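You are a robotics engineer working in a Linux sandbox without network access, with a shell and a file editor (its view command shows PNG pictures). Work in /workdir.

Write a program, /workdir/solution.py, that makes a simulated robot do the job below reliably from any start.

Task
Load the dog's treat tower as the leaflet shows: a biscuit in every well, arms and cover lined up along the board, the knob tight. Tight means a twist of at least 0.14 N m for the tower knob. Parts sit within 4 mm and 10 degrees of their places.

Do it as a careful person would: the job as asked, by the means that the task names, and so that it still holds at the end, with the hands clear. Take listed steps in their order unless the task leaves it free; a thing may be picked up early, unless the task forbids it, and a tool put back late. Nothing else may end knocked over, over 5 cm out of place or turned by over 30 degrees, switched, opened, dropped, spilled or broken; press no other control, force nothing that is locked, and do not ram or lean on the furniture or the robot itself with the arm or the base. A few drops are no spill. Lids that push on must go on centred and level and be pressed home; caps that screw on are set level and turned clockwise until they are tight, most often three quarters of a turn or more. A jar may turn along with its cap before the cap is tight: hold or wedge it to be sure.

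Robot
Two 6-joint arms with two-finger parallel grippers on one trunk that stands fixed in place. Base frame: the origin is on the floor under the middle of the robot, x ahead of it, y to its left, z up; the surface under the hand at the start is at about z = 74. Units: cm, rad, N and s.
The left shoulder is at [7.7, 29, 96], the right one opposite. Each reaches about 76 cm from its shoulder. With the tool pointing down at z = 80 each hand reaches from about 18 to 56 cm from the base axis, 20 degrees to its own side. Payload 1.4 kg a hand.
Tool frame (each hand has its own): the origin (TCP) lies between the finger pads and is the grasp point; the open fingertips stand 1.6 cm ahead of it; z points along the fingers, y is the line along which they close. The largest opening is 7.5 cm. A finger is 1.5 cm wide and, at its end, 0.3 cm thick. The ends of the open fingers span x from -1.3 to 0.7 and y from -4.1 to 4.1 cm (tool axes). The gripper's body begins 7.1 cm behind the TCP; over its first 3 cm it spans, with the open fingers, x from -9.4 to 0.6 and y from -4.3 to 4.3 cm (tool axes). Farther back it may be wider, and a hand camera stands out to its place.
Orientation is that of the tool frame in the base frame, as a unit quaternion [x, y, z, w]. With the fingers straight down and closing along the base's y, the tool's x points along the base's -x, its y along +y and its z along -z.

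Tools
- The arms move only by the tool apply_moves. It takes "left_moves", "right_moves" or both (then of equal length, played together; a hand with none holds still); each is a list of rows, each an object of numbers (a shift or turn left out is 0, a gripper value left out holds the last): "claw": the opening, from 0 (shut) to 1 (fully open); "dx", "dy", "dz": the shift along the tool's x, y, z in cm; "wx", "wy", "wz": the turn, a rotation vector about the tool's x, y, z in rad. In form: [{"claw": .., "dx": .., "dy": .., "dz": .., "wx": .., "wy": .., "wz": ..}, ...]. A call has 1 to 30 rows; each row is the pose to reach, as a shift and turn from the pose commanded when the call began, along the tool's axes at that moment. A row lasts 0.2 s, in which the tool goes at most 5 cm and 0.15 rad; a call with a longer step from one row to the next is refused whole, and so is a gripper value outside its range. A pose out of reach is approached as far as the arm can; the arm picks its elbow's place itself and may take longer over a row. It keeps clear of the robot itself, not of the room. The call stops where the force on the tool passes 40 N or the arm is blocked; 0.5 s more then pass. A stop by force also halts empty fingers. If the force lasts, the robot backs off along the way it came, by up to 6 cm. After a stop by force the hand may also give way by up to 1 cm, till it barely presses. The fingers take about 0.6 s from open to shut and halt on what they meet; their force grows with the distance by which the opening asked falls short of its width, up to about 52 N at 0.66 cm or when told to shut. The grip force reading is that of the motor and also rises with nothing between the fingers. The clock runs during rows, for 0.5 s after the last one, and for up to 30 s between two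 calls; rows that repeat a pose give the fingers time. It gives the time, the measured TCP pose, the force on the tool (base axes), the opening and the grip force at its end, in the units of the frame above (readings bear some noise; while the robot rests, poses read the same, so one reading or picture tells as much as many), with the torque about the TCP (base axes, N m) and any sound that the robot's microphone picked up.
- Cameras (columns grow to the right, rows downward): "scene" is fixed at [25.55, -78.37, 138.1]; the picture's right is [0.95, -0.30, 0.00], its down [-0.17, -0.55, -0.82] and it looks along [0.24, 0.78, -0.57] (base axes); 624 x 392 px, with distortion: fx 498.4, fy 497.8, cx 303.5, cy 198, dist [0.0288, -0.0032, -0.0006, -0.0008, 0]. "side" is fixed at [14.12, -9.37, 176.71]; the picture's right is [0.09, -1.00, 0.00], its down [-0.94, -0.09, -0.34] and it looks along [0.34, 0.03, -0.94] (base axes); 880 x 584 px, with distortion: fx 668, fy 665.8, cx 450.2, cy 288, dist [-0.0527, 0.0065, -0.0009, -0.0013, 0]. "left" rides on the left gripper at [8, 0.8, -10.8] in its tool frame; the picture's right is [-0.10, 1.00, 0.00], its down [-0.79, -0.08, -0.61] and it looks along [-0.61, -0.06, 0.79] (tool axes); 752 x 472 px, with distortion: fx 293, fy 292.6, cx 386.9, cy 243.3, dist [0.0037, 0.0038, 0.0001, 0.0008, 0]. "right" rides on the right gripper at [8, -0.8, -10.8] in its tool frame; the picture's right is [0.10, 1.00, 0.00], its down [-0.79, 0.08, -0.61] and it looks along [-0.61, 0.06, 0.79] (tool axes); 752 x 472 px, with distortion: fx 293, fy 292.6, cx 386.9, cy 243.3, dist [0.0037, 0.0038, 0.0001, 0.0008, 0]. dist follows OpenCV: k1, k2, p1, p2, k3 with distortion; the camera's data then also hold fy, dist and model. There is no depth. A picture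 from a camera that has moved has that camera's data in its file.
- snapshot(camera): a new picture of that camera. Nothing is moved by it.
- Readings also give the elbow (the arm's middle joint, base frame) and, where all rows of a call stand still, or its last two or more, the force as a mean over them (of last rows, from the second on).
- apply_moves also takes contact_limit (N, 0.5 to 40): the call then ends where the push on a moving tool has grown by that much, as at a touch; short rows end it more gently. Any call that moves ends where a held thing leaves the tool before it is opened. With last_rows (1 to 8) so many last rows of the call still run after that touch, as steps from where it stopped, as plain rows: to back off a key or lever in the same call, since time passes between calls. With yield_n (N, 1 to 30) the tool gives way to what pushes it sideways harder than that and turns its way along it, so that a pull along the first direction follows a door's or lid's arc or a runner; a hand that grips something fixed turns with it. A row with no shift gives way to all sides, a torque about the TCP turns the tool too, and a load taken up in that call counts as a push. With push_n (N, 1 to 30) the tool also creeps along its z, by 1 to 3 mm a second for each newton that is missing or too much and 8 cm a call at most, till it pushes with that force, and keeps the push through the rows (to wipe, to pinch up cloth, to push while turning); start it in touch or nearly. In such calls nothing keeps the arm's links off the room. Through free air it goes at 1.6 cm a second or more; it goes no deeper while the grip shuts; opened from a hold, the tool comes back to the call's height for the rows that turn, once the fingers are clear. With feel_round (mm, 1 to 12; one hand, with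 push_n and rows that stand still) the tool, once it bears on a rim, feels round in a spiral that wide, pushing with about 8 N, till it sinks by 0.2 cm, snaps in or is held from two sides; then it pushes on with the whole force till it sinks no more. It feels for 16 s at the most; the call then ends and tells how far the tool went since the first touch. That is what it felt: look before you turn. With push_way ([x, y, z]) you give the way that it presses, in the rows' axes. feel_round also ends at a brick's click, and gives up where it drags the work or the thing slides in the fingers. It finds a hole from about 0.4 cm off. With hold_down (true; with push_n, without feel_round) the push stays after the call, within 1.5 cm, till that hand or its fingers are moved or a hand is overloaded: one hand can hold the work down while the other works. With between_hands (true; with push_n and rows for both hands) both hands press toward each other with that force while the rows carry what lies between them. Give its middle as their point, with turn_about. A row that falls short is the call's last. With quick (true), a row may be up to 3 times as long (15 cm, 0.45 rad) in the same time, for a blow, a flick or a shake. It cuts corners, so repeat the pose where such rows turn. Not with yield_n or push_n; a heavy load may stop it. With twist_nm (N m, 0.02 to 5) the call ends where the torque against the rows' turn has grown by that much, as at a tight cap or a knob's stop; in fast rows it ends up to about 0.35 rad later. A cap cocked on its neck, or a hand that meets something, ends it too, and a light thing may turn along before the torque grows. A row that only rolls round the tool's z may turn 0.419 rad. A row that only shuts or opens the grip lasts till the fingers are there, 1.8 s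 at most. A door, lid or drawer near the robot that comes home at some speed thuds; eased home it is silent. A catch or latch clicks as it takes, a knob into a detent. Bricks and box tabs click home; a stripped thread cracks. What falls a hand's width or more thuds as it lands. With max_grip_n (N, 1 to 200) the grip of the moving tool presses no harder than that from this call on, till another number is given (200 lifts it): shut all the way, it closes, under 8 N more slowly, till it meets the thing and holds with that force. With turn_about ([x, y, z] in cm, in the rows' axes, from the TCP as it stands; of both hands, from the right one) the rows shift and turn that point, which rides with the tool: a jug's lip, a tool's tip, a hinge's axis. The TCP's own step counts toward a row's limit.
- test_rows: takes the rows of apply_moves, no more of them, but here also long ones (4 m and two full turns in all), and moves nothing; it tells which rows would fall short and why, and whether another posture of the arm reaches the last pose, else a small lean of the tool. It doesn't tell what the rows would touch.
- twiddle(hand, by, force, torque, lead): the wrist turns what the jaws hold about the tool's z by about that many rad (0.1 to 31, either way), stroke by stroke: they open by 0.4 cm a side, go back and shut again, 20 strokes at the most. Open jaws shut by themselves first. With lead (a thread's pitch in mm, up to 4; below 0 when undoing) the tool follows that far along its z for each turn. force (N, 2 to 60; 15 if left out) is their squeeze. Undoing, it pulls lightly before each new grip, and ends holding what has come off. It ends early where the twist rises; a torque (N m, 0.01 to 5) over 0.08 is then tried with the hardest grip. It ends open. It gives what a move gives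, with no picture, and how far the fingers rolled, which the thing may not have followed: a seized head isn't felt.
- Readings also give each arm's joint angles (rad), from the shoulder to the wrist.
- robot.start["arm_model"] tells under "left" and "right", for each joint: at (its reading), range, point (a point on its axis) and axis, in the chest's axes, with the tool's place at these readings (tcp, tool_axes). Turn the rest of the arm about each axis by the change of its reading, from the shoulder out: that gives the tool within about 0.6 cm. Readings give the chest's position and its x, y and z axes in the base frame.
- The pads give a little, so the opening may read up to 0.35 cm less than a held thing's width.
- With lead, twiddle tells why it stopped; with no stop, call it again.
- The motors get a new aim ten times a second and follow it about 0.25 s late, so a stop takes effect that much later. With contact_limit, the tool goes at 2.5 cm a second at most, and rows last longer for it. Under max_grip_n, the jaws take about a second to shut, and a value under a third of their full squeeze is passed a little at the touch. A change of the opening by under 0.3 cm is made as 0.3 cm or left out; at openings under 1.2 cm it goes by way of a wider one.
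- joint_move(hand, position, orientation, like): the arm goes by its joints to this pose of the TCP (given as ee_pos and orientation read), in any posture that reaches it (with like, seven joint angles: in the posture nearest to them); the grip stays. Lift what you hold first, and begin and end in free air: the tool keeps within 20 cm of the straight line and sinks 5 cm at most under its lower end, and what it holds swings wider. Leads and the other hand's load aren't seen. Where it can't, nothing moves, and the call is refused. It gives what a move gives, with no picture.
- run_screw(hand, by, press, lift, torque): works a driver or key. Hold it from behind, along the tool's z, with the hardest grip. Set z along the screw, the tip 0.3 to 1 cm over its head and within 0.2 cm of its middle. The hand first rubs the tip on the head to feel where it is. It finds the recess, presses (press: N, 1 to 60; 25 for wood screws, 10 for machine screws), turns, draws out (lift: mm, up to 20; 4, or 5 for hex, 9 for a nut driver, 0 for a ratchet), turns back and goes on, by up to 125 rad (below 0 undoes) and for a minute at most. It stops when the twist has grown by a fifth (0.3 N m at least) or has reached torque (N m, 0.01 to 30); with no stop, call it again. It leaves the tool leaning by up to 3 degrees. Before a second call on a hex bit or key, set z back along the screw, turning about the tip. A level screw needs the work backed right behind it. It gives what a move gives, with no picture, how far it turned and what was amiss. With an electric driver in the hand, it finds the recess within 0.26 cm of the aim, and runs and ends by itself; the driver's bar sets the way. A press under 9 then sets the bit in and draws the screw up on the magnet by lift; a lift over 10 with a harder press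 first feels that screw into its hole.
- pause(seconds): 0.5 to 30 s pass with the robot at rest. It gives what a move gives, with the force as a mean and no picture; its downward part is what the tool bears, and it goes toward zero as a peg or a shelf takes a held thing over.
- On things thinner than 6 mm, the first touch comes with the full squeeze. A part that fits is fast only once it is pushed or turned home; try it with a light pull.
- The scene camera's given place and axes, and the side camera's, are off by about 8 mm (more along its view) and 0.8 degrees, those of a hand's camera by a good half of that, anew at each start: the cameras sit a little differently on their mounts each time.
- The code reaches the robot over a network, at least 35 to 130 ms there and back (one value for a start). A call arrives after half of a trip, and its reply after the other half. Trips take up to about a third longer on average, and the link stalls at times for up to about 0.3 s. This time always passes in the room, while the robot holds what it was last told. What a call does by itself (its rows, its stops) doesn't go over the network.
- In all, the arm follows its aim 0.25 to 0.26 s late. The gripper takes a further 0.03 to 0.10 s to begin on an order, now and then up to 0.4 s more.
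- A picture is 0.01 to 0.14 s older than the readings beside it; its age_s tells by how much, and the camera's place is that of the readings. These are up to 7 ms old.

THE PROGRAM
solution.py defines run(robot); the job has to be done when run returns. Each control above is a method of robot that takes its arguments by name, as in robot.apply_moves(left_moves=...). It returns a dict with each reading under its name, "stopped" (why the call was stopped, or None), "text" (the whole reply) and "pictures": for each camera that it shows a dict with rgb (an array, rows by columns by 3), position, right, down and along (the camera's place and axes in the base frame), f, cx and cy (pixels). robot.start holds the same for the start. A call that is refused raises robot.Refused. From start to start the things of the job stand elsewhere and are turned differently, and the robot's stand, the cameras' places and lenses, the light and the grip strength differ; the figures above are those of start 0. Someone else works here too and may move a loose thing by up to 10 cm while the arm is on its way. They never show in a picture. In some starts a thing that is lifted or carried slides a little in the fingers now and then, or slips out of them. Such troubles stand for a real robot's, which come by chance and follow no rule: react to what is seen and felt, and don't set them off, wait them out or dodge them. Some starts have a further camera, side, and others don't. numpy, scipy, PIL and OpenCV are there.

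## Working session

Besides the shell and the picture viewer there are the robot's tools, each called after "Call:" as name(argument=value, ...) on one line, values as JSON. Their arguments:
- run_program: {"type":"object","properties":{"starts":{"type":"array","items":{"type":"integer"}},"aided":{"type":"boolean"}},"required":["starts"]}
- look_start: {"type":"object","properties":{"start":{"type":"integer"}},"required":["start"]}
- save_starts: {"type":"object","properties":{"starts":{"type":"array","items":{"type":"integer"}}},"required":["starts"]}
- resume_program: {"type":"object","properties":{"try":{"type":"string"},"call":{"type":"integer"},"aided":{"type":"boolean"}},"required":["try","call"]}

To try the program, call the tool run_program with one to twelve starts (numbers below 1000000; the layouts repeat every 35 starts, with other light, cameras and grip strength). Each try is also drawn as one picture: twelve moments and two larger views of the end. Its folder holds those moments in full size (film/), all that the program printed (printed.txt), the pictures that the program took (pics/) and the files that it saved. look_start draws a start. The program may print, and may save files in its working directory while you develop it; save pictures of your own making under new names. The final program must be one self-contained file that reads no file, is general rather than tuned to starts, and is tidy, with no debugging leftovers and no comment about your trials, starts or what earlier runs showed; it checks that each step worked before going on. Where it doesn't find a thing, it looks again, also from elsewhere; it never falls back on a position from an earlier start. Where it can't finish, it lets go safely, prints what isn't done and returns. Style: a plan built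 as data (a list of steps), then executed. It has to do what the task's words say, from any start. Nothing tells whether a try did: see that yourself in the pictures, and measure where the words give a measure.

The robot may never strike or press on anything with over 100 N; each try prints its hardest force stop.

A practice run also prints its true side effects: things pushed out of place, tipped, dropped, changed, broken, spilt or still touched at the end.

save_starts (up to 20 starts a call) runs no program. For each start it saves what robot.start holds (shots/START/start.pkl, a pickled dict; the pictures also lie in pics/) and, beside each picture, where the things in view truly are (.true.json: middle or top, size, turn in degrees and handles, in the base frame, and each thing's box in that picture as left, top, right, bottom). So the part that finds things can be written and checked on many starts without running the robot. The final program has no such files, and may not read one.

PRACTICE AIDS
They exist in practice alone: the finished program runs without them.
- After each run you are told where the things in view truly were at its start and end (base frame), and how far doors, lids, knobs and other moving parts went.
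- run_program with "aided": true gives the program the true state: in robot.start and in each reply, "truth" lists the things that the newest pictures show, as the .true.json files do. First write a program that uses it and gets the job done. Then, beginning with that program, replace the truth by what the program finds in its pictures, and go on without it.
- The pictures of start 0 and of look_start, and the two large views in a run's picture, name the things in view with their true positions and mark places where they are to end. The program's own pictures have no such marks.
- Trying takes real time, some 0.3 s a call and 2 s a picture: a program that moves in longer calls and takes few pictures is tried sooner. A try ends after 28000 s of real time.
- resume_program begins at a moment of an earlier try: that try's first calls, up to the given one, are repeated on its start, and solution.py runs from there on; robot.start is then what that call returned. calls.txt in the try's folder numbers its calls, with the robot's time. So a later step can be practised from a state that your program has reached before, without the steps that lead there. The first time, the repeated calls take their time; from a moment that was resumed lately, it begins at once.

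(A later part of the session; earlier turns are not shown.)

```bash
cd /workdir && cat src/d_arm.py src/e_hand.py
```

```text
# ---------------------------------------------------------------- kinematics
def cross(a, b):
    return np.array([a[1] * b[2] - a[2] * b[1], a[2] * b[0] - a[0] * b[2], a[0] * b[1] - a[1] * b[0]])


def angle_about(axis, a, b):
    """The turn about an axis that leads from one direction to another."""
    return np.arctan2(axis @ cross(a, b), a @ b - (a @ axis) * (b @ axis))


class Chain:
    """The six moving joints of one arm: swing, shoulder, elbow, and the wrist's pitch, yaw and roll."""

    def __init__(self, start, side):
        model = start["arm_model"][side]
        chest = pose(start["chest position"], np.array(start["chest axes"]).T)
        self.moving = [i for i, (low, high) in enumerate(model["range"]) if high > low]
        self.rest = np.array(model["at"])[self.moving]
        self.low, self.high = np.array(model["range"])[self.moving].T
        self.points = p = carry(chest, np.array(model["point"])[self.moving])
        axes = np.array(model["axis"])[self.moving] @ chest[:3, :3].T
        self.axes = a = axes / np.linalg.norm(axes, axis=1)[:, None]
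        self.tool = chest @ pose(model["tcp"], Rotation.from_matrix(np.array(model["tool_axes"]).T).as_matrix())
        self.wrist = p[5] + a[5] * ((p[4] - p[5]) @ a[5])

    def links(self, q):
        """How each link has moved from its rest."""
        T, out = np.eye(4), []
        for point, axis, angle in zip(self.points, self.axes, q - self.rest):
            R = turn(axis * angle)
            T = T @ pose(point - R @ point, R)
            out.append(T)
        return np.array(out)

    def forward(self, q):
        return self.links(q)[-1] @ self.tool

    def joints(self, q):
        """The tool's pose, and each joint's place and axis."""
        links = self.links(q)
        places = np.einsum("nij,nj->ni", links[:, :3, :3], self.points) + links[:, :3, 3]
        return links[-1] @ self.tool, places, np.einsum("nij,nj->ni", links[:, :3, :3], self.axes)

    def jacobian(self, q):
        T, places, axes = self.joints(q)
        return T, np.vstack([np.cross(axes, T[:3, 3] - places).T, axes.T])

    def solve(self, target):
        """The joint angles for a pose, elbow up; the arm stretches toward one that is too far."""
        p, a = self.points, self.axes
        motion = target @ inverse(self.tool)
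        wrist = carry(motion, self.wrist)
        swing = angle_about(a[0], self.wrist - p[0], wrist - p[0])
        back = turn(-swing * a[0])
        wrist, R = back @ (wrist - p[0]) + p[0], back @ motion[:3, :3]
        along = R @ a[5]
        sideways = a[1] * np.sign(cross(a[4], a[5]) @ a[1])
        yaw = np.arcsin(np.clip(along @ sideways, -1, 1)) - np.arcsin(a[5] @ sideways)
        yawed = turn(a[4] * yaw)
        pitch = angle_about(a[1], yawed @ a[5], along)
        pitched = turn(a[1] * pitch)
        roll = angle_about(a[5], a[4], (pitched @ yawed).T @ R @ a[4])
        span = wrist - pitched @ (self.wrist - p[3]) - p[1]
        upper, fore = p[2] - p[1], p[3] - p[2]
        bend = np.arccos(np.clip((span @ span - upper @ upper - fore @ fore) / (2 * length(upper) * length(fore)), -1, 1))
        elbow = bend - angle_about(a[1], upper, fore)
        shoulder = angle_about(a[1], upper + turn(a[1] * elbow) @ fore, span)
        return self.rest + [swing, shoulder, elbow, pitch - shoulder - elbow, yaw, roll]

    def room(self, q):
        """How far the joints are from their stops, and the elbow from being straight."""
        return min((q - self.low).min(), (self.high - q).min(), (q[2] - STRAIGHT) / 2)


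STRAIGHT = 0.34


# ---------------------------------------------------------------- motion
# For each joint: stiffness (N cm/rad), half the band in which friction holds it, how far it sags,
# half its backlash, and the scatter of a small step (rad).
STIFFNESS = np.array([8000, 8000, 8000, 1000, 1000, 1000.0])
FRICTION = np.array([0.007, 0.027, 0.015, 0.017, 0.014, 0.014])
SAG = np.array([0, 0.006, 0.003, 0.0015, 0.001, 0])
BACKLASH = np.array([0.001, 0, 0, 0, 0.0025, 0.0015])
SCATTER = np.array([0.0012, 0.004, 0.005, 0.003, 0.0015, 0.0015])


class Trouble(Exception):
    """A step didn't go as planned."""


def between(a, b, shift=4.0, angle=0.12):
    """Poses on the straight way from a to b, no more than so far apart."""
    step = twist(a, b)
    n = max(1, int(np.ceil(max(length(step[:3]) / shift, length(step[3:]) / angle))))
    return [twisted(a, step * (i + 1) / n) for i in range(n)]


def eased(a, b, shift=4.0, angle=0.12):
    """The same way, slowing down toward its end."""
    step = twist(a, b)
    n = int(np.ceil(1.5 * max(length(step[:3]) / shift, length(step[3:]) / angle))) + 2
    t = (np.arange(n) + 1) / n
    return [twisted(a, step * k) for k in t * t * (3 - 2 * t)]


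def gripper(tool, gap):
    """The two fingers and the palm."""
    fingers = [Body("finger", pose((0, s * gap / 2, 0)), FINGERS[s], "dark", tool) for s in (-1, 1)]
    return fingers + [Body("palm", pose(), PALM, None, tool)]


class Hand:
    """One arm: where its tool truly is, and moves that allow for its soft, sticking joints."""

    def __init__(self, robot, side):
        self.robot, self.side, self.sign = robot, side, 1 if side == "left" else -1
        self.chain = Chain(robot.start, side)
        self.base = self.chain.points[0] * (1, 1, 0)
        self.offset, self.shift, self.fix = np.zeros(6), np.zeros(3), np.zeros(6)
        self.lead = {1: FRICTION - SAG, -1: -FRICTION - SAG}
        self.links = self.chain.rest
        self.held = None
        self.tool = Body("tool", pose())
        self.mount = inverse(self.reading(robot.start)) @ camera_pose(robot.start["pictures"][side])
        self.camera = Body("camera", self.mount, parent=self.tool)
        self.read(robot.start)
        self.home, self.aim, self.adrift = self.motors, self.chain.forward(self.motors), True

    def reading(self, reply):
        return pose(reply[self.side + "_ee_pos"], Rotation.from_quat(reply[self.side + "_orientation"]).as_matrix())

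    def read(self, reply):
        """Takes over the readings; the tool's place refines the coarse joint angles."""
        q = np.array(reply[self.side + "_joint angles"])[self.chain.moving]
        T, J = self.chain.jacobian(q)
        weighed = J.T * np.repeat([1 / 0.02, 1 / 0.0015], 3) ** 2
        self.motors = q + np.linalg.solve(weighed @ J + np.eye(6) / 0.0008 ** 2, weighed @ twist(T, self.reading(reply)))
        self.links = np.clip(self.links, self.motors - BACKLASH, self.motors + BACKLASH)
        self.gap, self.squeeze = reply[self.side + "_finger_gap"], reply[self.side + "_grip_force"]
        self.torque = reply[self.side + "_wrist_torque"]
        self.tool.local = twisted(self.modelled(), self.fix)

    def adjust(self, offset):
        """Sets the joints' offsets. Those of the wrist leave the tool's place at the start as it was read."""
        turned = self.chain.forward(self.home + offset * (0, 0, 0, 1, 1, 1))
        self.offset, self.shift = offset, twist(turned, self.chain.forward(self.home))[:3]
        self.forget()

    def forget(self):
        """Drops the correction from the last picture, which holds only nearby."""
        self.fix = np.zeros(6)
        self.tool.local = self.modelled()

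    def modelled(self, links=None):
        return shifted(self.chain.forward((self.links if links is None else links) + self.offset), self.shift)

    def angles(self, T):
        return self.chain.solve(shifted(twisted(T, -self.fix), -self.shift)) - self.offset

    def room(self, T):
        return self.chain.room(self.angles(T))

    def outward(self, p):
        return np.arctan2(p[1] - self.base[1], p[0] - self.base[0])

    def picture(self):
        return self.robot.snapshot(camera=self.side)["pictures"][self.side]

    def bend(self, q, force=(0, 0, 0)):
        """How far the aim must lead the joints to bear what is held, and to push with a force."""
        T, J = self.chain.jacobian(q)
        wrench = np.r_[force, 0, 0, 0.0]
        if self.held:
            lift = UP * self.held.shape.weight
            wrench += np.r_[lift, cross(T[:3, :3] @ self.held.local[:3, 3], lift)]
        return J.T @ wrench / STIFFNESS

    def centred(self, q):
        """The aim at which friction holds the motors at q most surely."""
        return q + (self.lead[1] + self.lead[-1]) / 2 + self.bend(q)

    def synchronise(self):
        """In free air, makes the commanded pose known again by commanding the present one."""
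        aim = self.chain.forward(self.centred(self.motors))
        reply = self.robot.joint_move(hand=self.side, position=aim[:3, 3].tolist(),
                                      orientation=Rotation.from_matrix(aim[:3, :3]).as_quat().tolist())
        self.aim, self.adrift = aim, False
        self.read(reply)

    def send(self, aims, gap=None, **options):
        """Commands joint angles, a row each, and with them an opening."""
        rows, last = [], self.aim
        for q in aims:
            T = self.chain.forward(np.clip(q, self.chain.low, self.chain.high))
            rows += between(last, T, 4.8, 0.14)
            last = T
        for first in range(0, len(rows), 30):
            moves = []
            for T in rows[first:first + 30]:
                step = inverse(self.aim) @ T
                numbers = np.r_[step[:3, 3], turn_vector(step[:3, :3])].tolist()
                moves.append(dict(zip(("dx", "dy", "dz", "wx", "wy", "wz"), numbers)))
                if gap is not None:
                    moves[-1]["claw"] = gap / FULL_GAP
            self.command(moves, T, **options)

    def command(self, moves, aim, **options):
        reply = self.robot.apply_moves(**{self.side + "_moves": moves}, **options)
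        self.aim = self.reading(reply) if reply["stopped"] else aim
        self.read(reply)
        if self.held and "left the tool" in (reply["stopped"] or ""):
            self.lose()
        if "out of reach" in reply["text"]:
            self.aim, self.adrift = self.chain.forward(self.centred(self.motors)), True
            raise Trouble(f"the {self.side} hand fell short")
        if reply["stopped"]:
            raise Trouble(reply["stopped"])

    def lose(self):
        self.held.lose()
        self.held = None

    def aims(self, path, force=(0, 0, 0)):
        """Aims that lead each joint along a path by its friction and its backlash."""
        trail, slack, out = self.links, self.motors - self.links, []
        for q in path:
            trail = np.clip(trail, q - 0.002, q + 0.002)
            way = np.where(np.abs(q - trail) > 0.001, np.sign(q - trail), 0)
            slack = np.where(way, way * BACKLASH, slack)
            lead = (self.lead[1] * (1 + way) + self.lead[-1] * (1 - way)) / 2
            out.append(q + slack + lead + self.bend(q, force))
        return out, way, q + slack

    def run(self, path, gap=None, free=True):
        """Follows a path of joint angles; in free air, learns each joint's lead from where it stops."""
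        before = self.motors
        aims, way, motors = self.aims(path)
        aims += [aims[-1], self.centred(motors)]
        self.links = path[-1]
        self.send(aims, gap)
        if free and not self.adrift:
            short = np.clip(motors - self.motors, -0.012, 0.012)
            rate = np.where(np.abs(motors - before) > 0.015, 0.4, 0.15)
            for s in (1, -1):
                self.lead[s] = self.lead[s] + short * rate * np.where(way == s, 1, 0.3 * np.abs(way))

    def follow(self, poses, gap=None, free=True):
        path = [self.angles(T) for T in poses]
        if min(self.chain.room(q) for q in path) < min(-0.04, self.chain.room(self.links) - 0.02):
            raise Trouble(f"the {self.side} hand doesn't reach that far")
        self.run(path, gap, free)

    def move(self, target, gap=None, free=True, pace=4.0):
        self.follow(eased(self.tool.pose, target, pace), gap, free)

    def settle(self, target, across=0.1, height=0.2, angle=0.025, body=None, tries=6):
        """Small steps, by the joints that make them best, till the tool or what it holds is at a pose."""
        body = body or self.tool
        allowed = np.array([across, across, height, angle, angle, 1.5 * angle])
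        for attempt in range(tries + 1):
            miss = twist(body.pose, target) / allowed
            if max(length(miss[:2]), abs(miss[2]), length(miss[3:5]), abs(miss[5])) < 1:
                return True
            if attempt < tries:
                T, J = self.chain.jacobian(self.links + self.offset)
                J[:3] += np.cross(J[3:].T, body.place - self.tool.place).T
                self.run([self.links + surest_step(J / allowed[:, None], miss)] * 2)
        return False

    def dip(self, depth):
        """Goes down, or up, by the shoulder alone: that keeps the tool from straying, and presses only lightly."""
        slope = self.chain.jacobian(self.links + self.offset)[1][2, 1]
        path = [self.links - np.eye(6)[1] * k * depth / slope for k in (0.25, 0.5, 0.75, 1, 1)]
        aims = self.aims(path, -UP * (depth > 0))[0]
        self.links = path[-1]
        self.send(aims)

    def grip(self, gap):
        """Opens or shuts the fingers where they are."""
        for _ in range(3):
            before = self.gap
            self.command([{"claw": gap / FULL_GAP}], self.aim)
            if abs(self.gap - gap) < 0.15 or abs(self.gap - before) < 0.05:
                break

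    def grip_lightly(self, width):
        """Holds a brittle thing with a few newtons.

        Asked for less than the thing's width, the gripper may squeeze fully. So it is asked for the smallest
        change that it doesn't leave out; it makes that as 0.3 cm, which ends just inside the width.
        """
        self.grip(width + 0.17)
        start = self.gap
        for change in (0.2, 0.22):
            self.grip(start - change)
            if self.gap < start - 0.1:
                break


def surest_step(J, miss):
    """The joint steps that leave the least miss, counting the scatter of each joint that is moved."""
    best, least = None, np.inf
    for choice in range(1, 64):
        moved = (choice >> np.arange(6)) & 1 > 0
        step = np.zeros(6)
        step[moved] = np.linalg.solve(J[:, moved].T @ J[:, moved] + 100 * np.eye(moved.sum()), J[:, moved].T @ miss)
        left = length(miss - J @ step) ** 2 + ((J * SCATTER)[:, moved] ** 2).sum()
        if left < least and np.abs(step[moved]).min() > 0.0012:
            best, least = step, left
    return np.zeros(6) if best is None else best
```

```bash
cd /workdir && cat src/f_scene.py
```

```text
# ---------------------------------------------------------------- the scene
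# Places for the left hand (the right one mirrors them): x, y, z, heading and tilt in degrees, opening.
PARK = (32, 36, 100, 0, 10, FULL_GAP)
LOOKOUTS = [(38, 14, 101, -20, 5, 0.0), (46, 10, 99, -25, 18, FULL_GAP), (52, 17, 94, -30, 36, 3.0),
            (49, 34, 99, 0, 18, 0.0), PARK]
LYING = np.array([1, 1, 0, 0, 0, 0.08])
HAND_DOUBT = np.array([0.3, 0.3, 0.3, 0.007, 0.007, 0.007])
OFFSET_DOUBT = np.repeat([0.006, 0.05], 3)
HAND_MISSES = [(x, y, z) for x in (-1.2, 0, 1.2) for y in (-1.0, 0, 1.0) for z in (-0.7, 0)]
SYMMETRY = {"board": 2, "arm": 2, "cover": 2, "biscuit": 24, "knob": 24}


def station(hand, place):
    x, y, z, yaw, tilt, _ = place
    return tool_pose((x, y * hand.sign, z), np.radians(yaw) * hand.sign, np.radians(tilt))


class Thing(Body):
    """A part of the job. Its parent is the tool that holds it or the part it sits on; on the table it has none."""

    def __init__(self, name, kind, colour):
        super().__init__(name, pose(), SHAPES[kind], colour)
        self.kind, self.known, self.laid = kind, False, self.local

    @property
    def held(self):
        return self.parent is not None and self.parent.name == "tool"

    def lay(self, T, parent=None):
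        self.parent, self.known = parent, True
        self.local = self.laid = T if parent is None else inverse(parent.pose) @ T

    def lose(self):
        """Notes that it is gone from its place, and has to be looked for."""
        self.local, self.parent, self.known = flat(*self.place[:2], TABLE, yaw_of(self.pose)), None, False

    def face(self, yaw):
        """Renames its axes, so that x points as nearly to a heading as its symmetry allows."""
        off = yaw - yaw_of(self.pose)
        self.local = self.local @ flat(0, 0, 0, off - wrap(off, 2 * np.pi / SYMMETRY[self.kind]))

    def leeway(self):
        """How far a picture may correct its pose. The board is held firmest, as the hands go by it."""
        if self.parent is None:
            shift = 0.12 if self.kind == "board" else 0.25
            return np.array([shift, shift, 0, 0, 0, 0.03 * self.shape.long])
        if self.kind == "biscuit":
            return np.array([0.1, 0.2, 0.4, 0, 0, 0] if self.held else [0.3, 0.3, 0.2, 0, 0, 0])
        if self.held:
            return np.array([0.5, 0.2, 0.4, 0.02, 0.08 if self.shape.long else 0.02, 0.02])
        return np.array([0, 0, 0.1 * (self.kind == "knob"), 0, 0, 0.08])

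    def guesses(self):
        """Where else it may be, after a slide in the fingers or a turn on the post."""
        if not self.shape.long:
            return [self.local @ pose(UP * z) for z in (-0.5, -1.0) if self.held]
        if self.held:
            return [self.local @ pose((x, 0, z), turn([0, pitch, 0])) for x in (-1, 0, 1) for z in (0, -0.6)
                    for pitch in (-0.3, -0.15, 0, 0.15, 0.3)]
        return [self.local @ flat(0, 0, 0, yaw) for yaw in np.radians(np.arange(0, 180, 10))]


class Shot(View):
    """A hand's picture that keeps its own copy of the hand, so that the hand may move on."""

    def __init__(self, hand, picture):
        self.hand, self.picture, self.links, self.gap = hand, picture, hand.links, hand.gap
        self.tool = Body("tool", hand.tool.pose)
        super().__init__(picture, Body("camera", hand.camera.local, parent=self.tool), gripper(self.tool, hand.gap))

    def reset(self):
        self.tool.local, self.camera.local = self.hand.modelled(self.links), self.hand.camera.local


def fit_mount(hand, shots):
    """Finds from the fingers' outlines where the camera sits on the hand."""
    camera = Body("camera", pose())
    tool = Body("tool", inverse(hand.mount), parent=camera)
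    views = [View(shot.picture, camera, gripper(tool, shot.gap)) for shot in shots]
    fit({view: view.blockers[:2] for view in views}, {tool: np.repeat([0.5, 0.006], 3)}, reach=18)
    hand.camera.local = inverse(tool.local)


def fit_offsets(hands, board, seen):
    """Finds the joints' offsets from tool poses seen relative to the board; returns the board's pose."""
    def misses(x):
        for hand, offset in zip(hands, x[3:].reshape(2, 6)):
            hand.adjust(offset)
        rows = [twist(shot.hand.modelled(shot.links), flat(x[0], x[1], TABLE, x[2]) @ T) for shot, T in seen.items()]
        return np.r_[(np.array(rows) / np.repeat([0.2, 0.006], 3)).ravel(), x[3:] / np.tile(OFFSET_DOUBT, 2)]

    start = np.r_[board.place[:2], yaw_of(board.pose), hands[0].offset, hands[1].offset]
    most = np.r_[np.full(3, np.inf), 4 * np.tile(OFFSET_DOUBT, 2)]
    x = least_squares(misses, start, bounds=(-most, most), loss="soft_l1", x_scale=np.r_[1, 1, np.full(13, 0.02)]).x
    misses(x)
    return flat(x[0], x[1], TABLE, x[2])


class Scene:
    """The hands and the things of the job, as the hand cameras have seen them."""

    def __init__(self, robot):
        self.robot = robot
        self.hands = [Hand(robot, "left"), Hand(robot, "right")]
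        self.board = Thing("board", "board", "wood")
        self.post = Body("post", pose(), SHAPES["post"], "steel", self.board)
        self.parts = {name: Thing(name, kind, colour) for name, kind, colour in (
            ("blue arm", "arm", "blue"), ("yellow arm", "arm", "yellow"), ("green arm", "arm", "green"),
            ("cover", "cover", "white"), ("knob", "knob", "red"))}
        self.biscuits = [Thing("biscuit", "biscuit", "biscuit") for _ in range(6)]
        self.things = [self.board, *self.parts.values(), *self.biscuits]

    def bodies(self, *without):
        """What is known to be on the table or in a hand, but for some things and all that sits on them."""
        known = [thing for thing in self.things if thing.known and not set(without) & set(thing.chain())]
        return known + [self.post] * (self.board in known)

    def stack(self):
        """The arms and the cover that are on the post."""
        return [part for part in self.parts.values() if part.parent is self.board and part.shape.long]

    def tower(self):
        return [self.board, self.post, *self.stack()]

    def top(self):
        """The height of the stack's top above the table."""
        return BOARD_H + sum(part.shape.height for part in self.stack())

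    def in_well(self, arm, end):
        return next((b for b in self.biscuits if b.parent is arm and b.local[0, 3] * end > 0), None)

    def board_in(self, shot):
        """The tool's pose relative to the board, if the shot shows the board well."""
        board = Thing("board", "board", "wood")
        shot.reset()
        for T, _ in sightings(shot, board, [], 1):
            board.lay(T)
            shown = {shot: [board, Body("post", pose(), SHAPES["post"], "steel", board)]}
            for _ in range(2):
                fit(shown, {board: LYING * 2, shot.tool: HAND_DOUBT * 6}, reach=18)
            if board.support > 0.5 and board.seen > 40:
                if not self.board.known:
                    self.board.lay(board.pose)
                board.face(yaw_of(self.board.pose))
                return inverse(board.pose) @ shot.tool.pose
        return None

    def calibrate(self, shots):
        """Finds the cameras' mounts, the joints' offsets and all things; says whether the shots agree."""
        for thing in self.things:
            thing.known = False
        for hand in self.hands:
            fit_mount(hand, [shot for shot in shots if shot.hand is hand])
        for _ in range(2):
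            seen = {shot: T for shot in shots if (T := self.board_in(shot)) is not None}
            if len({shot.hand for shot in seen}) < 2:
                return False
            self.board.lay(fit_offsets(self.hands, self.board, seen))
        for shot in shots:
            shot.reset()
        self.refine(shots, self.things, reach=14)
        self.locate(self.things[1:], shots)
        edges = self.refine(shots, self.things, HAND_DOUBT * 3, reach=14)
        if any(e.misses(2.0)[2].sum() < 0.45 * e.weight.sum() for e in edges if e.body is self.board and e.weight.sum() > 30):
            return False
        back = inverse(self.board.pose)
        change = fit_offsets(self.hands, self.board, {shot: back @ shot.tool.pose for shot in shots}) @ back
        for thing in self.things:
            thing.local = change @ thing.local
        return True

    def seats(self, thing):
        """The poses on the tower, each with its parent, into which a thing may have fallen from where it was lost."""
        if thing.kind == "biscuit":
            seats = [(arm.pose @ flat(end * WELL_AT, 0, ARM_H - WELL_DEPTH), arm) for arm in self.stack()[-1:]
                     for end in (1, -1) if not self.in_well(arm, end)]
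        elif thing.kind == "knob":
            seats = [(self.board.pose @ flat(0, 0, STUD_TOP - 0.3), self.board)]
        else:
            seats = [(flat(*self.board.place[:2], TABLE + self.top(), yaw_of(thing.pose) + aside), self.board)
                     for aside in (0, -0.2, 0.2)]
        return [(T, parent) for T, parent in seats if self.board.known and length(twist(T, thing.pose)[:2]) < 3]

    def spots(self, thing, views, count):
        """The likeliest poses of a loose thing: on the table or, if it was lost above them, on the board or the stack."""
        others = self.bodies()
        found = [s for view in views for s in sightings(view, thing, others, count)]
        if not thing.shape.long and clearance(thing.place, [self.board]) < 0:
            for floor in [self.board, *self.stack()[-1:]]:
                height = floor.place[2] + floor.shape.height
                beside = [body for body in others if body.place[2] + body.shape.height > height + 0.1]
                found += [(T, score) for view in views for T, score in sightings(view, thing, beside, count, height)
                          if clearance(T[:3, 3] - 0.3 * UP, [floor]) < 0]
        spots = []
        for T, _ in sorted(found, key=lambda s: -s[1]):
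            if all(length(twist(T, other) * (1, 1, 1, 8, 8, 8)) > 1.2 for other in spots):
                spots.append(T)
        return spots[:count + 8]

    def bears_out(self, thing, T, parent, views):
        """Whether the views show a thing at or near a pose; if so, it is known to be there."""
        was = thing.local
        thing.lay(T, parent)
        thing.face(yaw_of(was))
        shown = [body for body in self.bodies() if thing in body.chain()]
        fit({view: shown for view in views}, {thing: thing.leeway() if parent else LYING}, self.bodies(), reach=14)
        if thing.support < 0.45 or thing.seen < 4 or not parent and clearance(thing.place + UP, self.bodies(thing)) < 0.8:
            thing.local, thing.parent, thing.known = was, None, False
        return thing.known

    def locate(self, things, views, within=np.inf):
        """Searches the views for things that are missing, within a distance of where each was."""
        for thing in things:
            thing.known = False
        for thing in things:
            any(self.bears_out(thing, T, parent, views) for T, parent in self.seats(thing))
        for colour in dict.fromkeys(thing.colour for thing in things if not thing.known):
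            wanted = [thing for thing in things if thing.colour == colour and not thing.known]
            for T in self.spots(wanted[0], views, len(wanted) + 2):
                if wanted and length(twist(T, wanted[0].pose)[:2]) < within and self.bears_out(wanted[0], T, None, views):
                    wanted.pop(0)

    def refine(self, views, aimed_at=(), doubt=HAND_DOUBT, reach=17):
        """Fits the hands and the known things. Only what the views are aimed at, and bear out, keeps its new pose."""
        before = {thing: thing.local for thing in self.things if thing.known}
        doubts = {view.camera.parent: doubt for view in views} | {thing: thing.leeway() for thing in before}
        edges = fit({view: self.bodies() for view in views}, doubts, reach=reach)
        if merit(self.tower()) > self.board.support:
            self.board.support, self.board.seen = merit(self.tower()), sum(body.seen for body in self.tower())
        for thing, local in before.items():
            if thing.support < 0.3 or thing.seen < 4 or not set(aimed_at) & set(thing.chain()):
                thing.local = local
        return edges

    def reconsider(self, view, node, doubt, guesses, bodies):
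        """Tries other poses for a hand or a thing, and keeps the one with which some bodies fit best."""
        best, most = node.local, merit(bodies) + 0.05
        for node.local in guesses:
            fit({view: bodies}, {node: doubt}, self.bodies())
            if merit(bodies) > most and sum(body.seen for body in bodies) > 8:
                best, most = node.local, merit(bodies)
        node.local = best

    def look(self, hand, *wanted):
        """Corrects a hand and the wanted things from a picture, and searches it for what has been moved."""
        view, start = View(hand.picture(), hand.camera, gripper(hand.tool, hand.gap)), hand.tool.local
        if hand.held in self.biscuits:
            hand.held.local = hand.held.laid
        self.refine([view], wanted)
        if self.board in wanted and self.board.known and merit(self.tower()) < 0.55:
            self.reconsider(view, hand.tool, HAND_DOUBT, [shifted(start, miss) for miss in HAND_MISSES], self.tower())
            self.refine([view], wanted)
        odd = [thing for thing in self.things if thing.parent is None and (
            thing in wanted and not (thing.known and thing.support > 0.55)
            or thing.known and thing.seen > 12 and thing.support < 0.25)]
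        if odd:
            hand.tool.local = start if set(odd) & set(wanted) else hand.tool.local
            for thing in odd:
                local, support = thing.local, thing.support * thing.known
                self.locate([thing], [view], within=13.0)
                if support > max(0.35, thing.support * thing.known):
                    thing.lay(local)
            self.refine([view], wanted)
        for thing in wanted:
            if thing.parent and self.board.known and thing.support < 0.42 and thing.seen > 8:
                self.reconsider(view, thing, thing.leeway(), thing.guesses(), [thing])
                self.refine([view], wanted)
        hand.fix = twist(hand.modelled(), hand.tool.pose)
        for thing in wanted:
            felt = thing is hand.held and thing.kind == "biscuit" and hand.squeeze > 0.6
            if not thing.known or thing.support < 0.3 and not felt:
                thing.known = thing.parent is not None and not thing.held
                raise Trouble(f"the {thing.name} isn't where it was")
```

```bash
cd /workdir && cat src/g_plan.py
```

```text
# ---------------------------------------------------------------- planning
TILTS = np.radians([15, 20, 25, 30, 35, 40, 45, 48, 51, 54])
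TURNS = np.radians(np.arange(0, 360, 10))
TIP = np.array([0.7, 0.0, 1.6])
HIGH = 92.5
STAND_EDGE = (14.5, 84.0)
TRAIL = 12.0
SKEW, CAGE = np.radians(30), 2 * END_R + 0.3
# For each kind of thing: the fingertips' height above its foot, and the tilt (degrees) that suits it.
HOLDS = {"arm": (0.3, 25), "cover": (0.3, 25), "biscuit": (0.35, 42), "knob": (0.7, 45)}
WIDTHS = {"arm": WAIST, "cover": WAIST, "biscuit": 3.0, "knob": 3.9}


def clearance(points, bodies):
    """How far points stay from the bodies, which are taken to reach down to the table."""
    least, points = 5.0, np.atleast_2d(points)
    for body in bodies:
        local = carry(inverse(body.pose), points)
        for solid in body.shape.solids:
            near = local[np.linalg.norm((local - solid.middle)[:, :2], axis=1) < solid.radius + 2.5]
            if len(near):
                least = min(least, (near @ solid.uppers[:, :3].T + solid.uppers[:, 3]).max(1).min())
    return least


def pinch(point, tilt, yaw=0.0):
    """The tool's pose with the lowest corner of its fingertips at a point."""
    T = tool_pose(point, yaw, tilt)
    return shifted(T, -T[:3, :3] @ TIP)


def shortfall(margin, least, ample):
    return np.inf if margin < least else 4 * max(0.0, 1 - margin / ample) ** 2


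def strain(hand, T, lift=0.0):
    """The cost of reaching a pose, and the one above it."""
    room = hand.room(T)
    return shortfall(min(room, hand.room(shifted(T, UP * lift))) if lift and room > 0 else room, 0.0, 0.3)


def body_gap(hand, T, gap):
    """How far the gripper stays outside the zones that the robot keeps free around its stand and its shoulder."""
    points = carry(hand.chain.forward(hand.angles(T)), gripper_points(gap, hand.sign)[1])
    stand = np.linalg.norm((points[:, ::2] - STAND_EDGE).clip(0), axis=1).min() - 2.4
    return min(stand, np.linalg.norm((points - hand.base)[:, :2], axis=1).min() - 8.5)


def crowding(hand, T, gap, bodies, touched=()):
    """The cost of the gripper's nearness to things; its fingers may come close to those that are touched."""
    fingers, rest = (carry(T, points) for points in gripper_points(gap, hand.sign))
    near = clearance(fingers, [body for body in bodies if body not in touched])
    far = min(clearance(rest, bodies), rest[:, 2].min() - TABLE)
    return shortfall(near, 0.15, 0.8) + shortfall(far, 0.4, 2.0) + shortfall(body_gap(hand, T, gap), 0.0, 1.5)


def leaning(tilt, liked):
    return ((np.degrees(tilt) - liked) / 20) ** 2


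def easiest(options, further):
    """The cheapest of (cost, option) pairs; the further cost is worked out only where it may matter."""
    least, best = np.inf, None
    for cost, option in sorted(options, key=lambda pair: pair[0]):
        if cost < least and (total := cost + further(option)) < least:
            least, best = total, option
    return least, best


def grips(thing):
    """Ways to hold a thing, each a cost and the tool's pose in the thing's frame."""
    height, liked = HOLDS[thing.kind]
    return [(leaning(tilt, liked), pinch((-0.3, 0, height), tilt)) for tilt in TILTS]


def openings(thing):
    return [round(WIDTHS[thing.kind] + more, 1) for more in (2.0, 1.2)]


def best_pick(scene, hand, thing, grip, at):
    """The cost of taking a thing that lies at a pose, and the turn and the opening to take it with."""
    turns = np.arange(SYMMETRY[thing.kind]) * 2 * np.pi / SYMMETRY[thing.kind]
    costs = [(strain(hand, at @ flat(0, 0, 0, a) @ grip, 4.0), a) for a in turns]
    options = [(cost + 0.5 * i, (a, gap)) for cost, a in costs for i, gap in enumerate(openings(thing))]
    return easiest(options, lambda o: crowding(hand, at @ flat(0, 0, 0, o[0]) @ grip, o[1], scene.bodies(thing)))


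class Goal:
    """Where a thing may be let go: poses in a body's frame (or the base's), each with its cost."""

    def __init__(self, body, lift, options):
        self.body, self.lift, self.options = body, lift, options

    def pose(self, local, lift=0.0):
        return shifted(self.body.pose @ local if self.body else local, UP * lift)

    def best(self, scene, hand, thing, grip):
        """The cost of bringing a thing here with a grip, and the pose to give it."""
        options = [(cost + strain(hand, self.pose(T) @ grip, self.lift), T) for cost, T in self.options]
        gap, touched = openings(thing)[1], [self.body] + [p for p in scene.things if p.parent is not None]
        return easiest(options, lambda T: crowding(hand, self.pose(T) @ grip, gap, scene.bodies(thing), touched))


def best_carry(scene, thing, goal, at=None):
    """The cost of the best way to take a thing (and bring it to a goal), and its hand, grip, turn and opening."""
    picks = []
    for hand in scene.hands:
        for cost, grip in grips(thing):
            more, how = best_pick(scene, hand, thing, grip, thing.pose if at is None else at)
            if how:
                picks.append((cost + more, (hand, grip, *how)))
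    return easiest(picks, lambda way: goal.best(scene, way[0], thing, way[1])[0] if goal else 0.0)


def room_at(scene, thing, T):
    """How far a thing that lay at a pose would be from the others."""
    rim = np.vstack([solid.points[::4] for solid in thing.shape.solids]) * (1, 1, 0)
    return clearance(carry(T, rim), scene.bodies(thing))


def free_spots(scene, thing, goal=None):
    """Bare places on the table, each with the cost of taking the thing from there on to a goal."""
    spots = [flat(x, y, TABLE, yaw) for x in range(30, 56, 5) for y in range(-30, 31, 5)
             for yaw in (TURNS[:18:3] if thing.shape.long else [0])]
    spots = [T for T in spots if T[0, 3] > 34 * thing.shape.long and room_at(scene, thing, T) > 2.0]
    costs = [best_carry(scene, thing, goal, T)[0] if goal else 0.0 for T in spots]
    turns = TURNS[::18] if thing.shape.long else TURNS[::2]
    return Goal(None, 3.0, [(cost, T @ flat(0, 0, 0, yaw)) for cost, T in zip(costs, spots) if cost < np.inf
                            for yaw in turns])


def trailed(T, way, distance):
    """Where a part comes to lie when its end at -x is drawn so far toward a heading."""
    yaw = way + np.pi + 2 * np.arctan(np.tan(wrap(yaw_of(T) - way - np.pi) / 2) * np.exp(-distance / TRAIL))
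    return flat(*(carry(T, (-WELL_AT, 0, 0)) + heading(way) * distance + heading(yaw) * WELL_AT), yaw)


def best_drag(scene, part):
    """The cost of the best way to draw a part to where it can be taken, and its hand, first pose, shift and outcome."""
    options = []
    for hand in scene.hands:
        for T in (part.pose, part.pose @ flat(0, 0, 0, np.pi)):
            end = carry(T, (-WELL_AT, 0, part.shape.height - 0.9))
            poses = [(leaning(tilt, 40), pinch(end, tilt, hand.outward(end))) for tilt in TILTS]
            cost, first = easiest(poses, lambda P: strain(hand, P, 3.0) + crowding(hand, P, 0.0, scene.bodies(part)))
            options += [(cost + 0.2 * distance, (hand, first, T, hand.outward(end) + np.pi + aside, distance))
                        for aside in np.linspace(-0.8, 0.8, 5) for distance in (5, 8, 11, 14)]

    def further(option):
        hand, first, T, way, distance = option
        if min(room_at(scene, part, trailed(T, way, d)) for d in np.linspace(2, distance, 5)) < 0.8:
            return np.inf
        last = shifted(first, heading(way) * distance)
        return (strain(hand, last, 3.0) + crowding(hand, last, 0.0, scene.bodies(part))
                + best_carry(scene, part, None, trailed(T, way, distance))[0])

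    return easiest(options, further)


def askew(part):
    return wrap(yaw_of(part.local), np.pi)


class Sweep:
    """The fingers' way along with a part's near end, around the post: behind that end to push it, or else around it."""

    def __init__(self, scene, hand, height, start, end, tilt, pushing):
        self.scene, self.hand, self.height, self.start, self.end, self.tilt = scene, hand, height, start, end, tilt
        self.way = np.sign(end - start) * pushing
        self.gap = 0.0 if pushing else FULL_GAP

    def pose(self, yaw, back=0.0):
        T = self.scene.board.pose @ flat(0, 0, self.height, yaw)
        centre = carry(T, (-WELL_AT, 0, 0))
        toward = yaw_of(T) + np.clip(wrap(self.hand.outward(centre) - yaw_of(T)), -SKEW, SKEW)
        return pinch(carry(flat(*centre, toward), (-0.35 - back, self.way * (END_R + 0.45), 0)), self.tilt, toward)

    def entry(self):
        """Where the fingers come down, clear of the part."""
        return self.pose(self.start - 0.2 * self.way, 0.0 if self.way else END_R)

    def path(self):
        return [self.pose(yaw) for yaw in np.linspace(self.start, self.end, int(abs(self.end - self.start) / 0.09) + 2)]


def best_sweep(scene, height, yaw, pushed=None):
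    """The cost of the best way to bring what lies at a turn in line, and that way."""
    sweeps = [Sweep(scene, hand, height, start, end, tilt, pushed is not None)
              for hand in scene.hands for end in (0, np.pi) for tilt in TILTS[1:]
              for start in (end + wrap(yaw - end), end + wrap(yaw + np.pi - end)) if abs(start - end) < 2.2]
    options = [(leaning(s.tilt, 42) + 0.5 * abs(s.start - s.end)
                + max(strain(s.hand, T, 3.0) for T in (s.entry(), s.pose(s.start), s.pose(s.end))), s) for s in sweeps]
    touched = [thing for thing in scene.things if thing.parent is not None] + [scene.board]

    def further(s):
        landing = crowding(s.hand, s.entry(), s.gap, scene.bodies(), [scene.board, pushed] if pushed else touched)
        return max(landing, *(crowding(s.hand, T, s.gap, scene.bodies(), touched) for T in s.path()[::-4]))

    return easiest(options, further)


class Stroke:
    """The fingers' way around the knob on the post, clockwise through an arc that faces the hand's shoulder."""

    def __init__(self, scene, hand, tilt, arc):
        self.knob, self.hand, self.tilt, self.arc = scene.parts["knob"], hand, tilt, arc

    def pose(self, turned):
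        yaw = self.hand.outward(self.knob.place) + self.arc / 2 - turned
        return flat(*self.knob.place, yaw) @ pinch((-0.3, 0, HOLDS["knob"][0]), self.tilt)

    def path(self, start, end):
        return [self.pose(turned) for turned in np.linspace(start, end, int(abs(end - start) / 0.07) + 3)[1:]]


def best_stroke(scene):
    """The cost of the best way to turn the knob, and that way."""
    strokes = [Stroke(scene, hand, tilt, arc) for hand in scene.hands for tilt in np.radians(np.arange(25, 66, 5))
               for arc in np.radians([90, 75, 60, 45, 30])]
    options = [(leaning(s.tilt, 42) + 5 / s.arc + max(strain(s.hand, s.pose(t), 3.0) for t in (0, s.arc)), s) for s in strokes]
    gap, touched = openings(scene.parts["knob"])[0], [scene.board, scene.post, *scene.parts.values()]
    return easiest(options, lambda s: max(crowding(s.hand, T, gap, scene.bodies(), touched) for T in s.path(0, s.arc)[::-4]))
```

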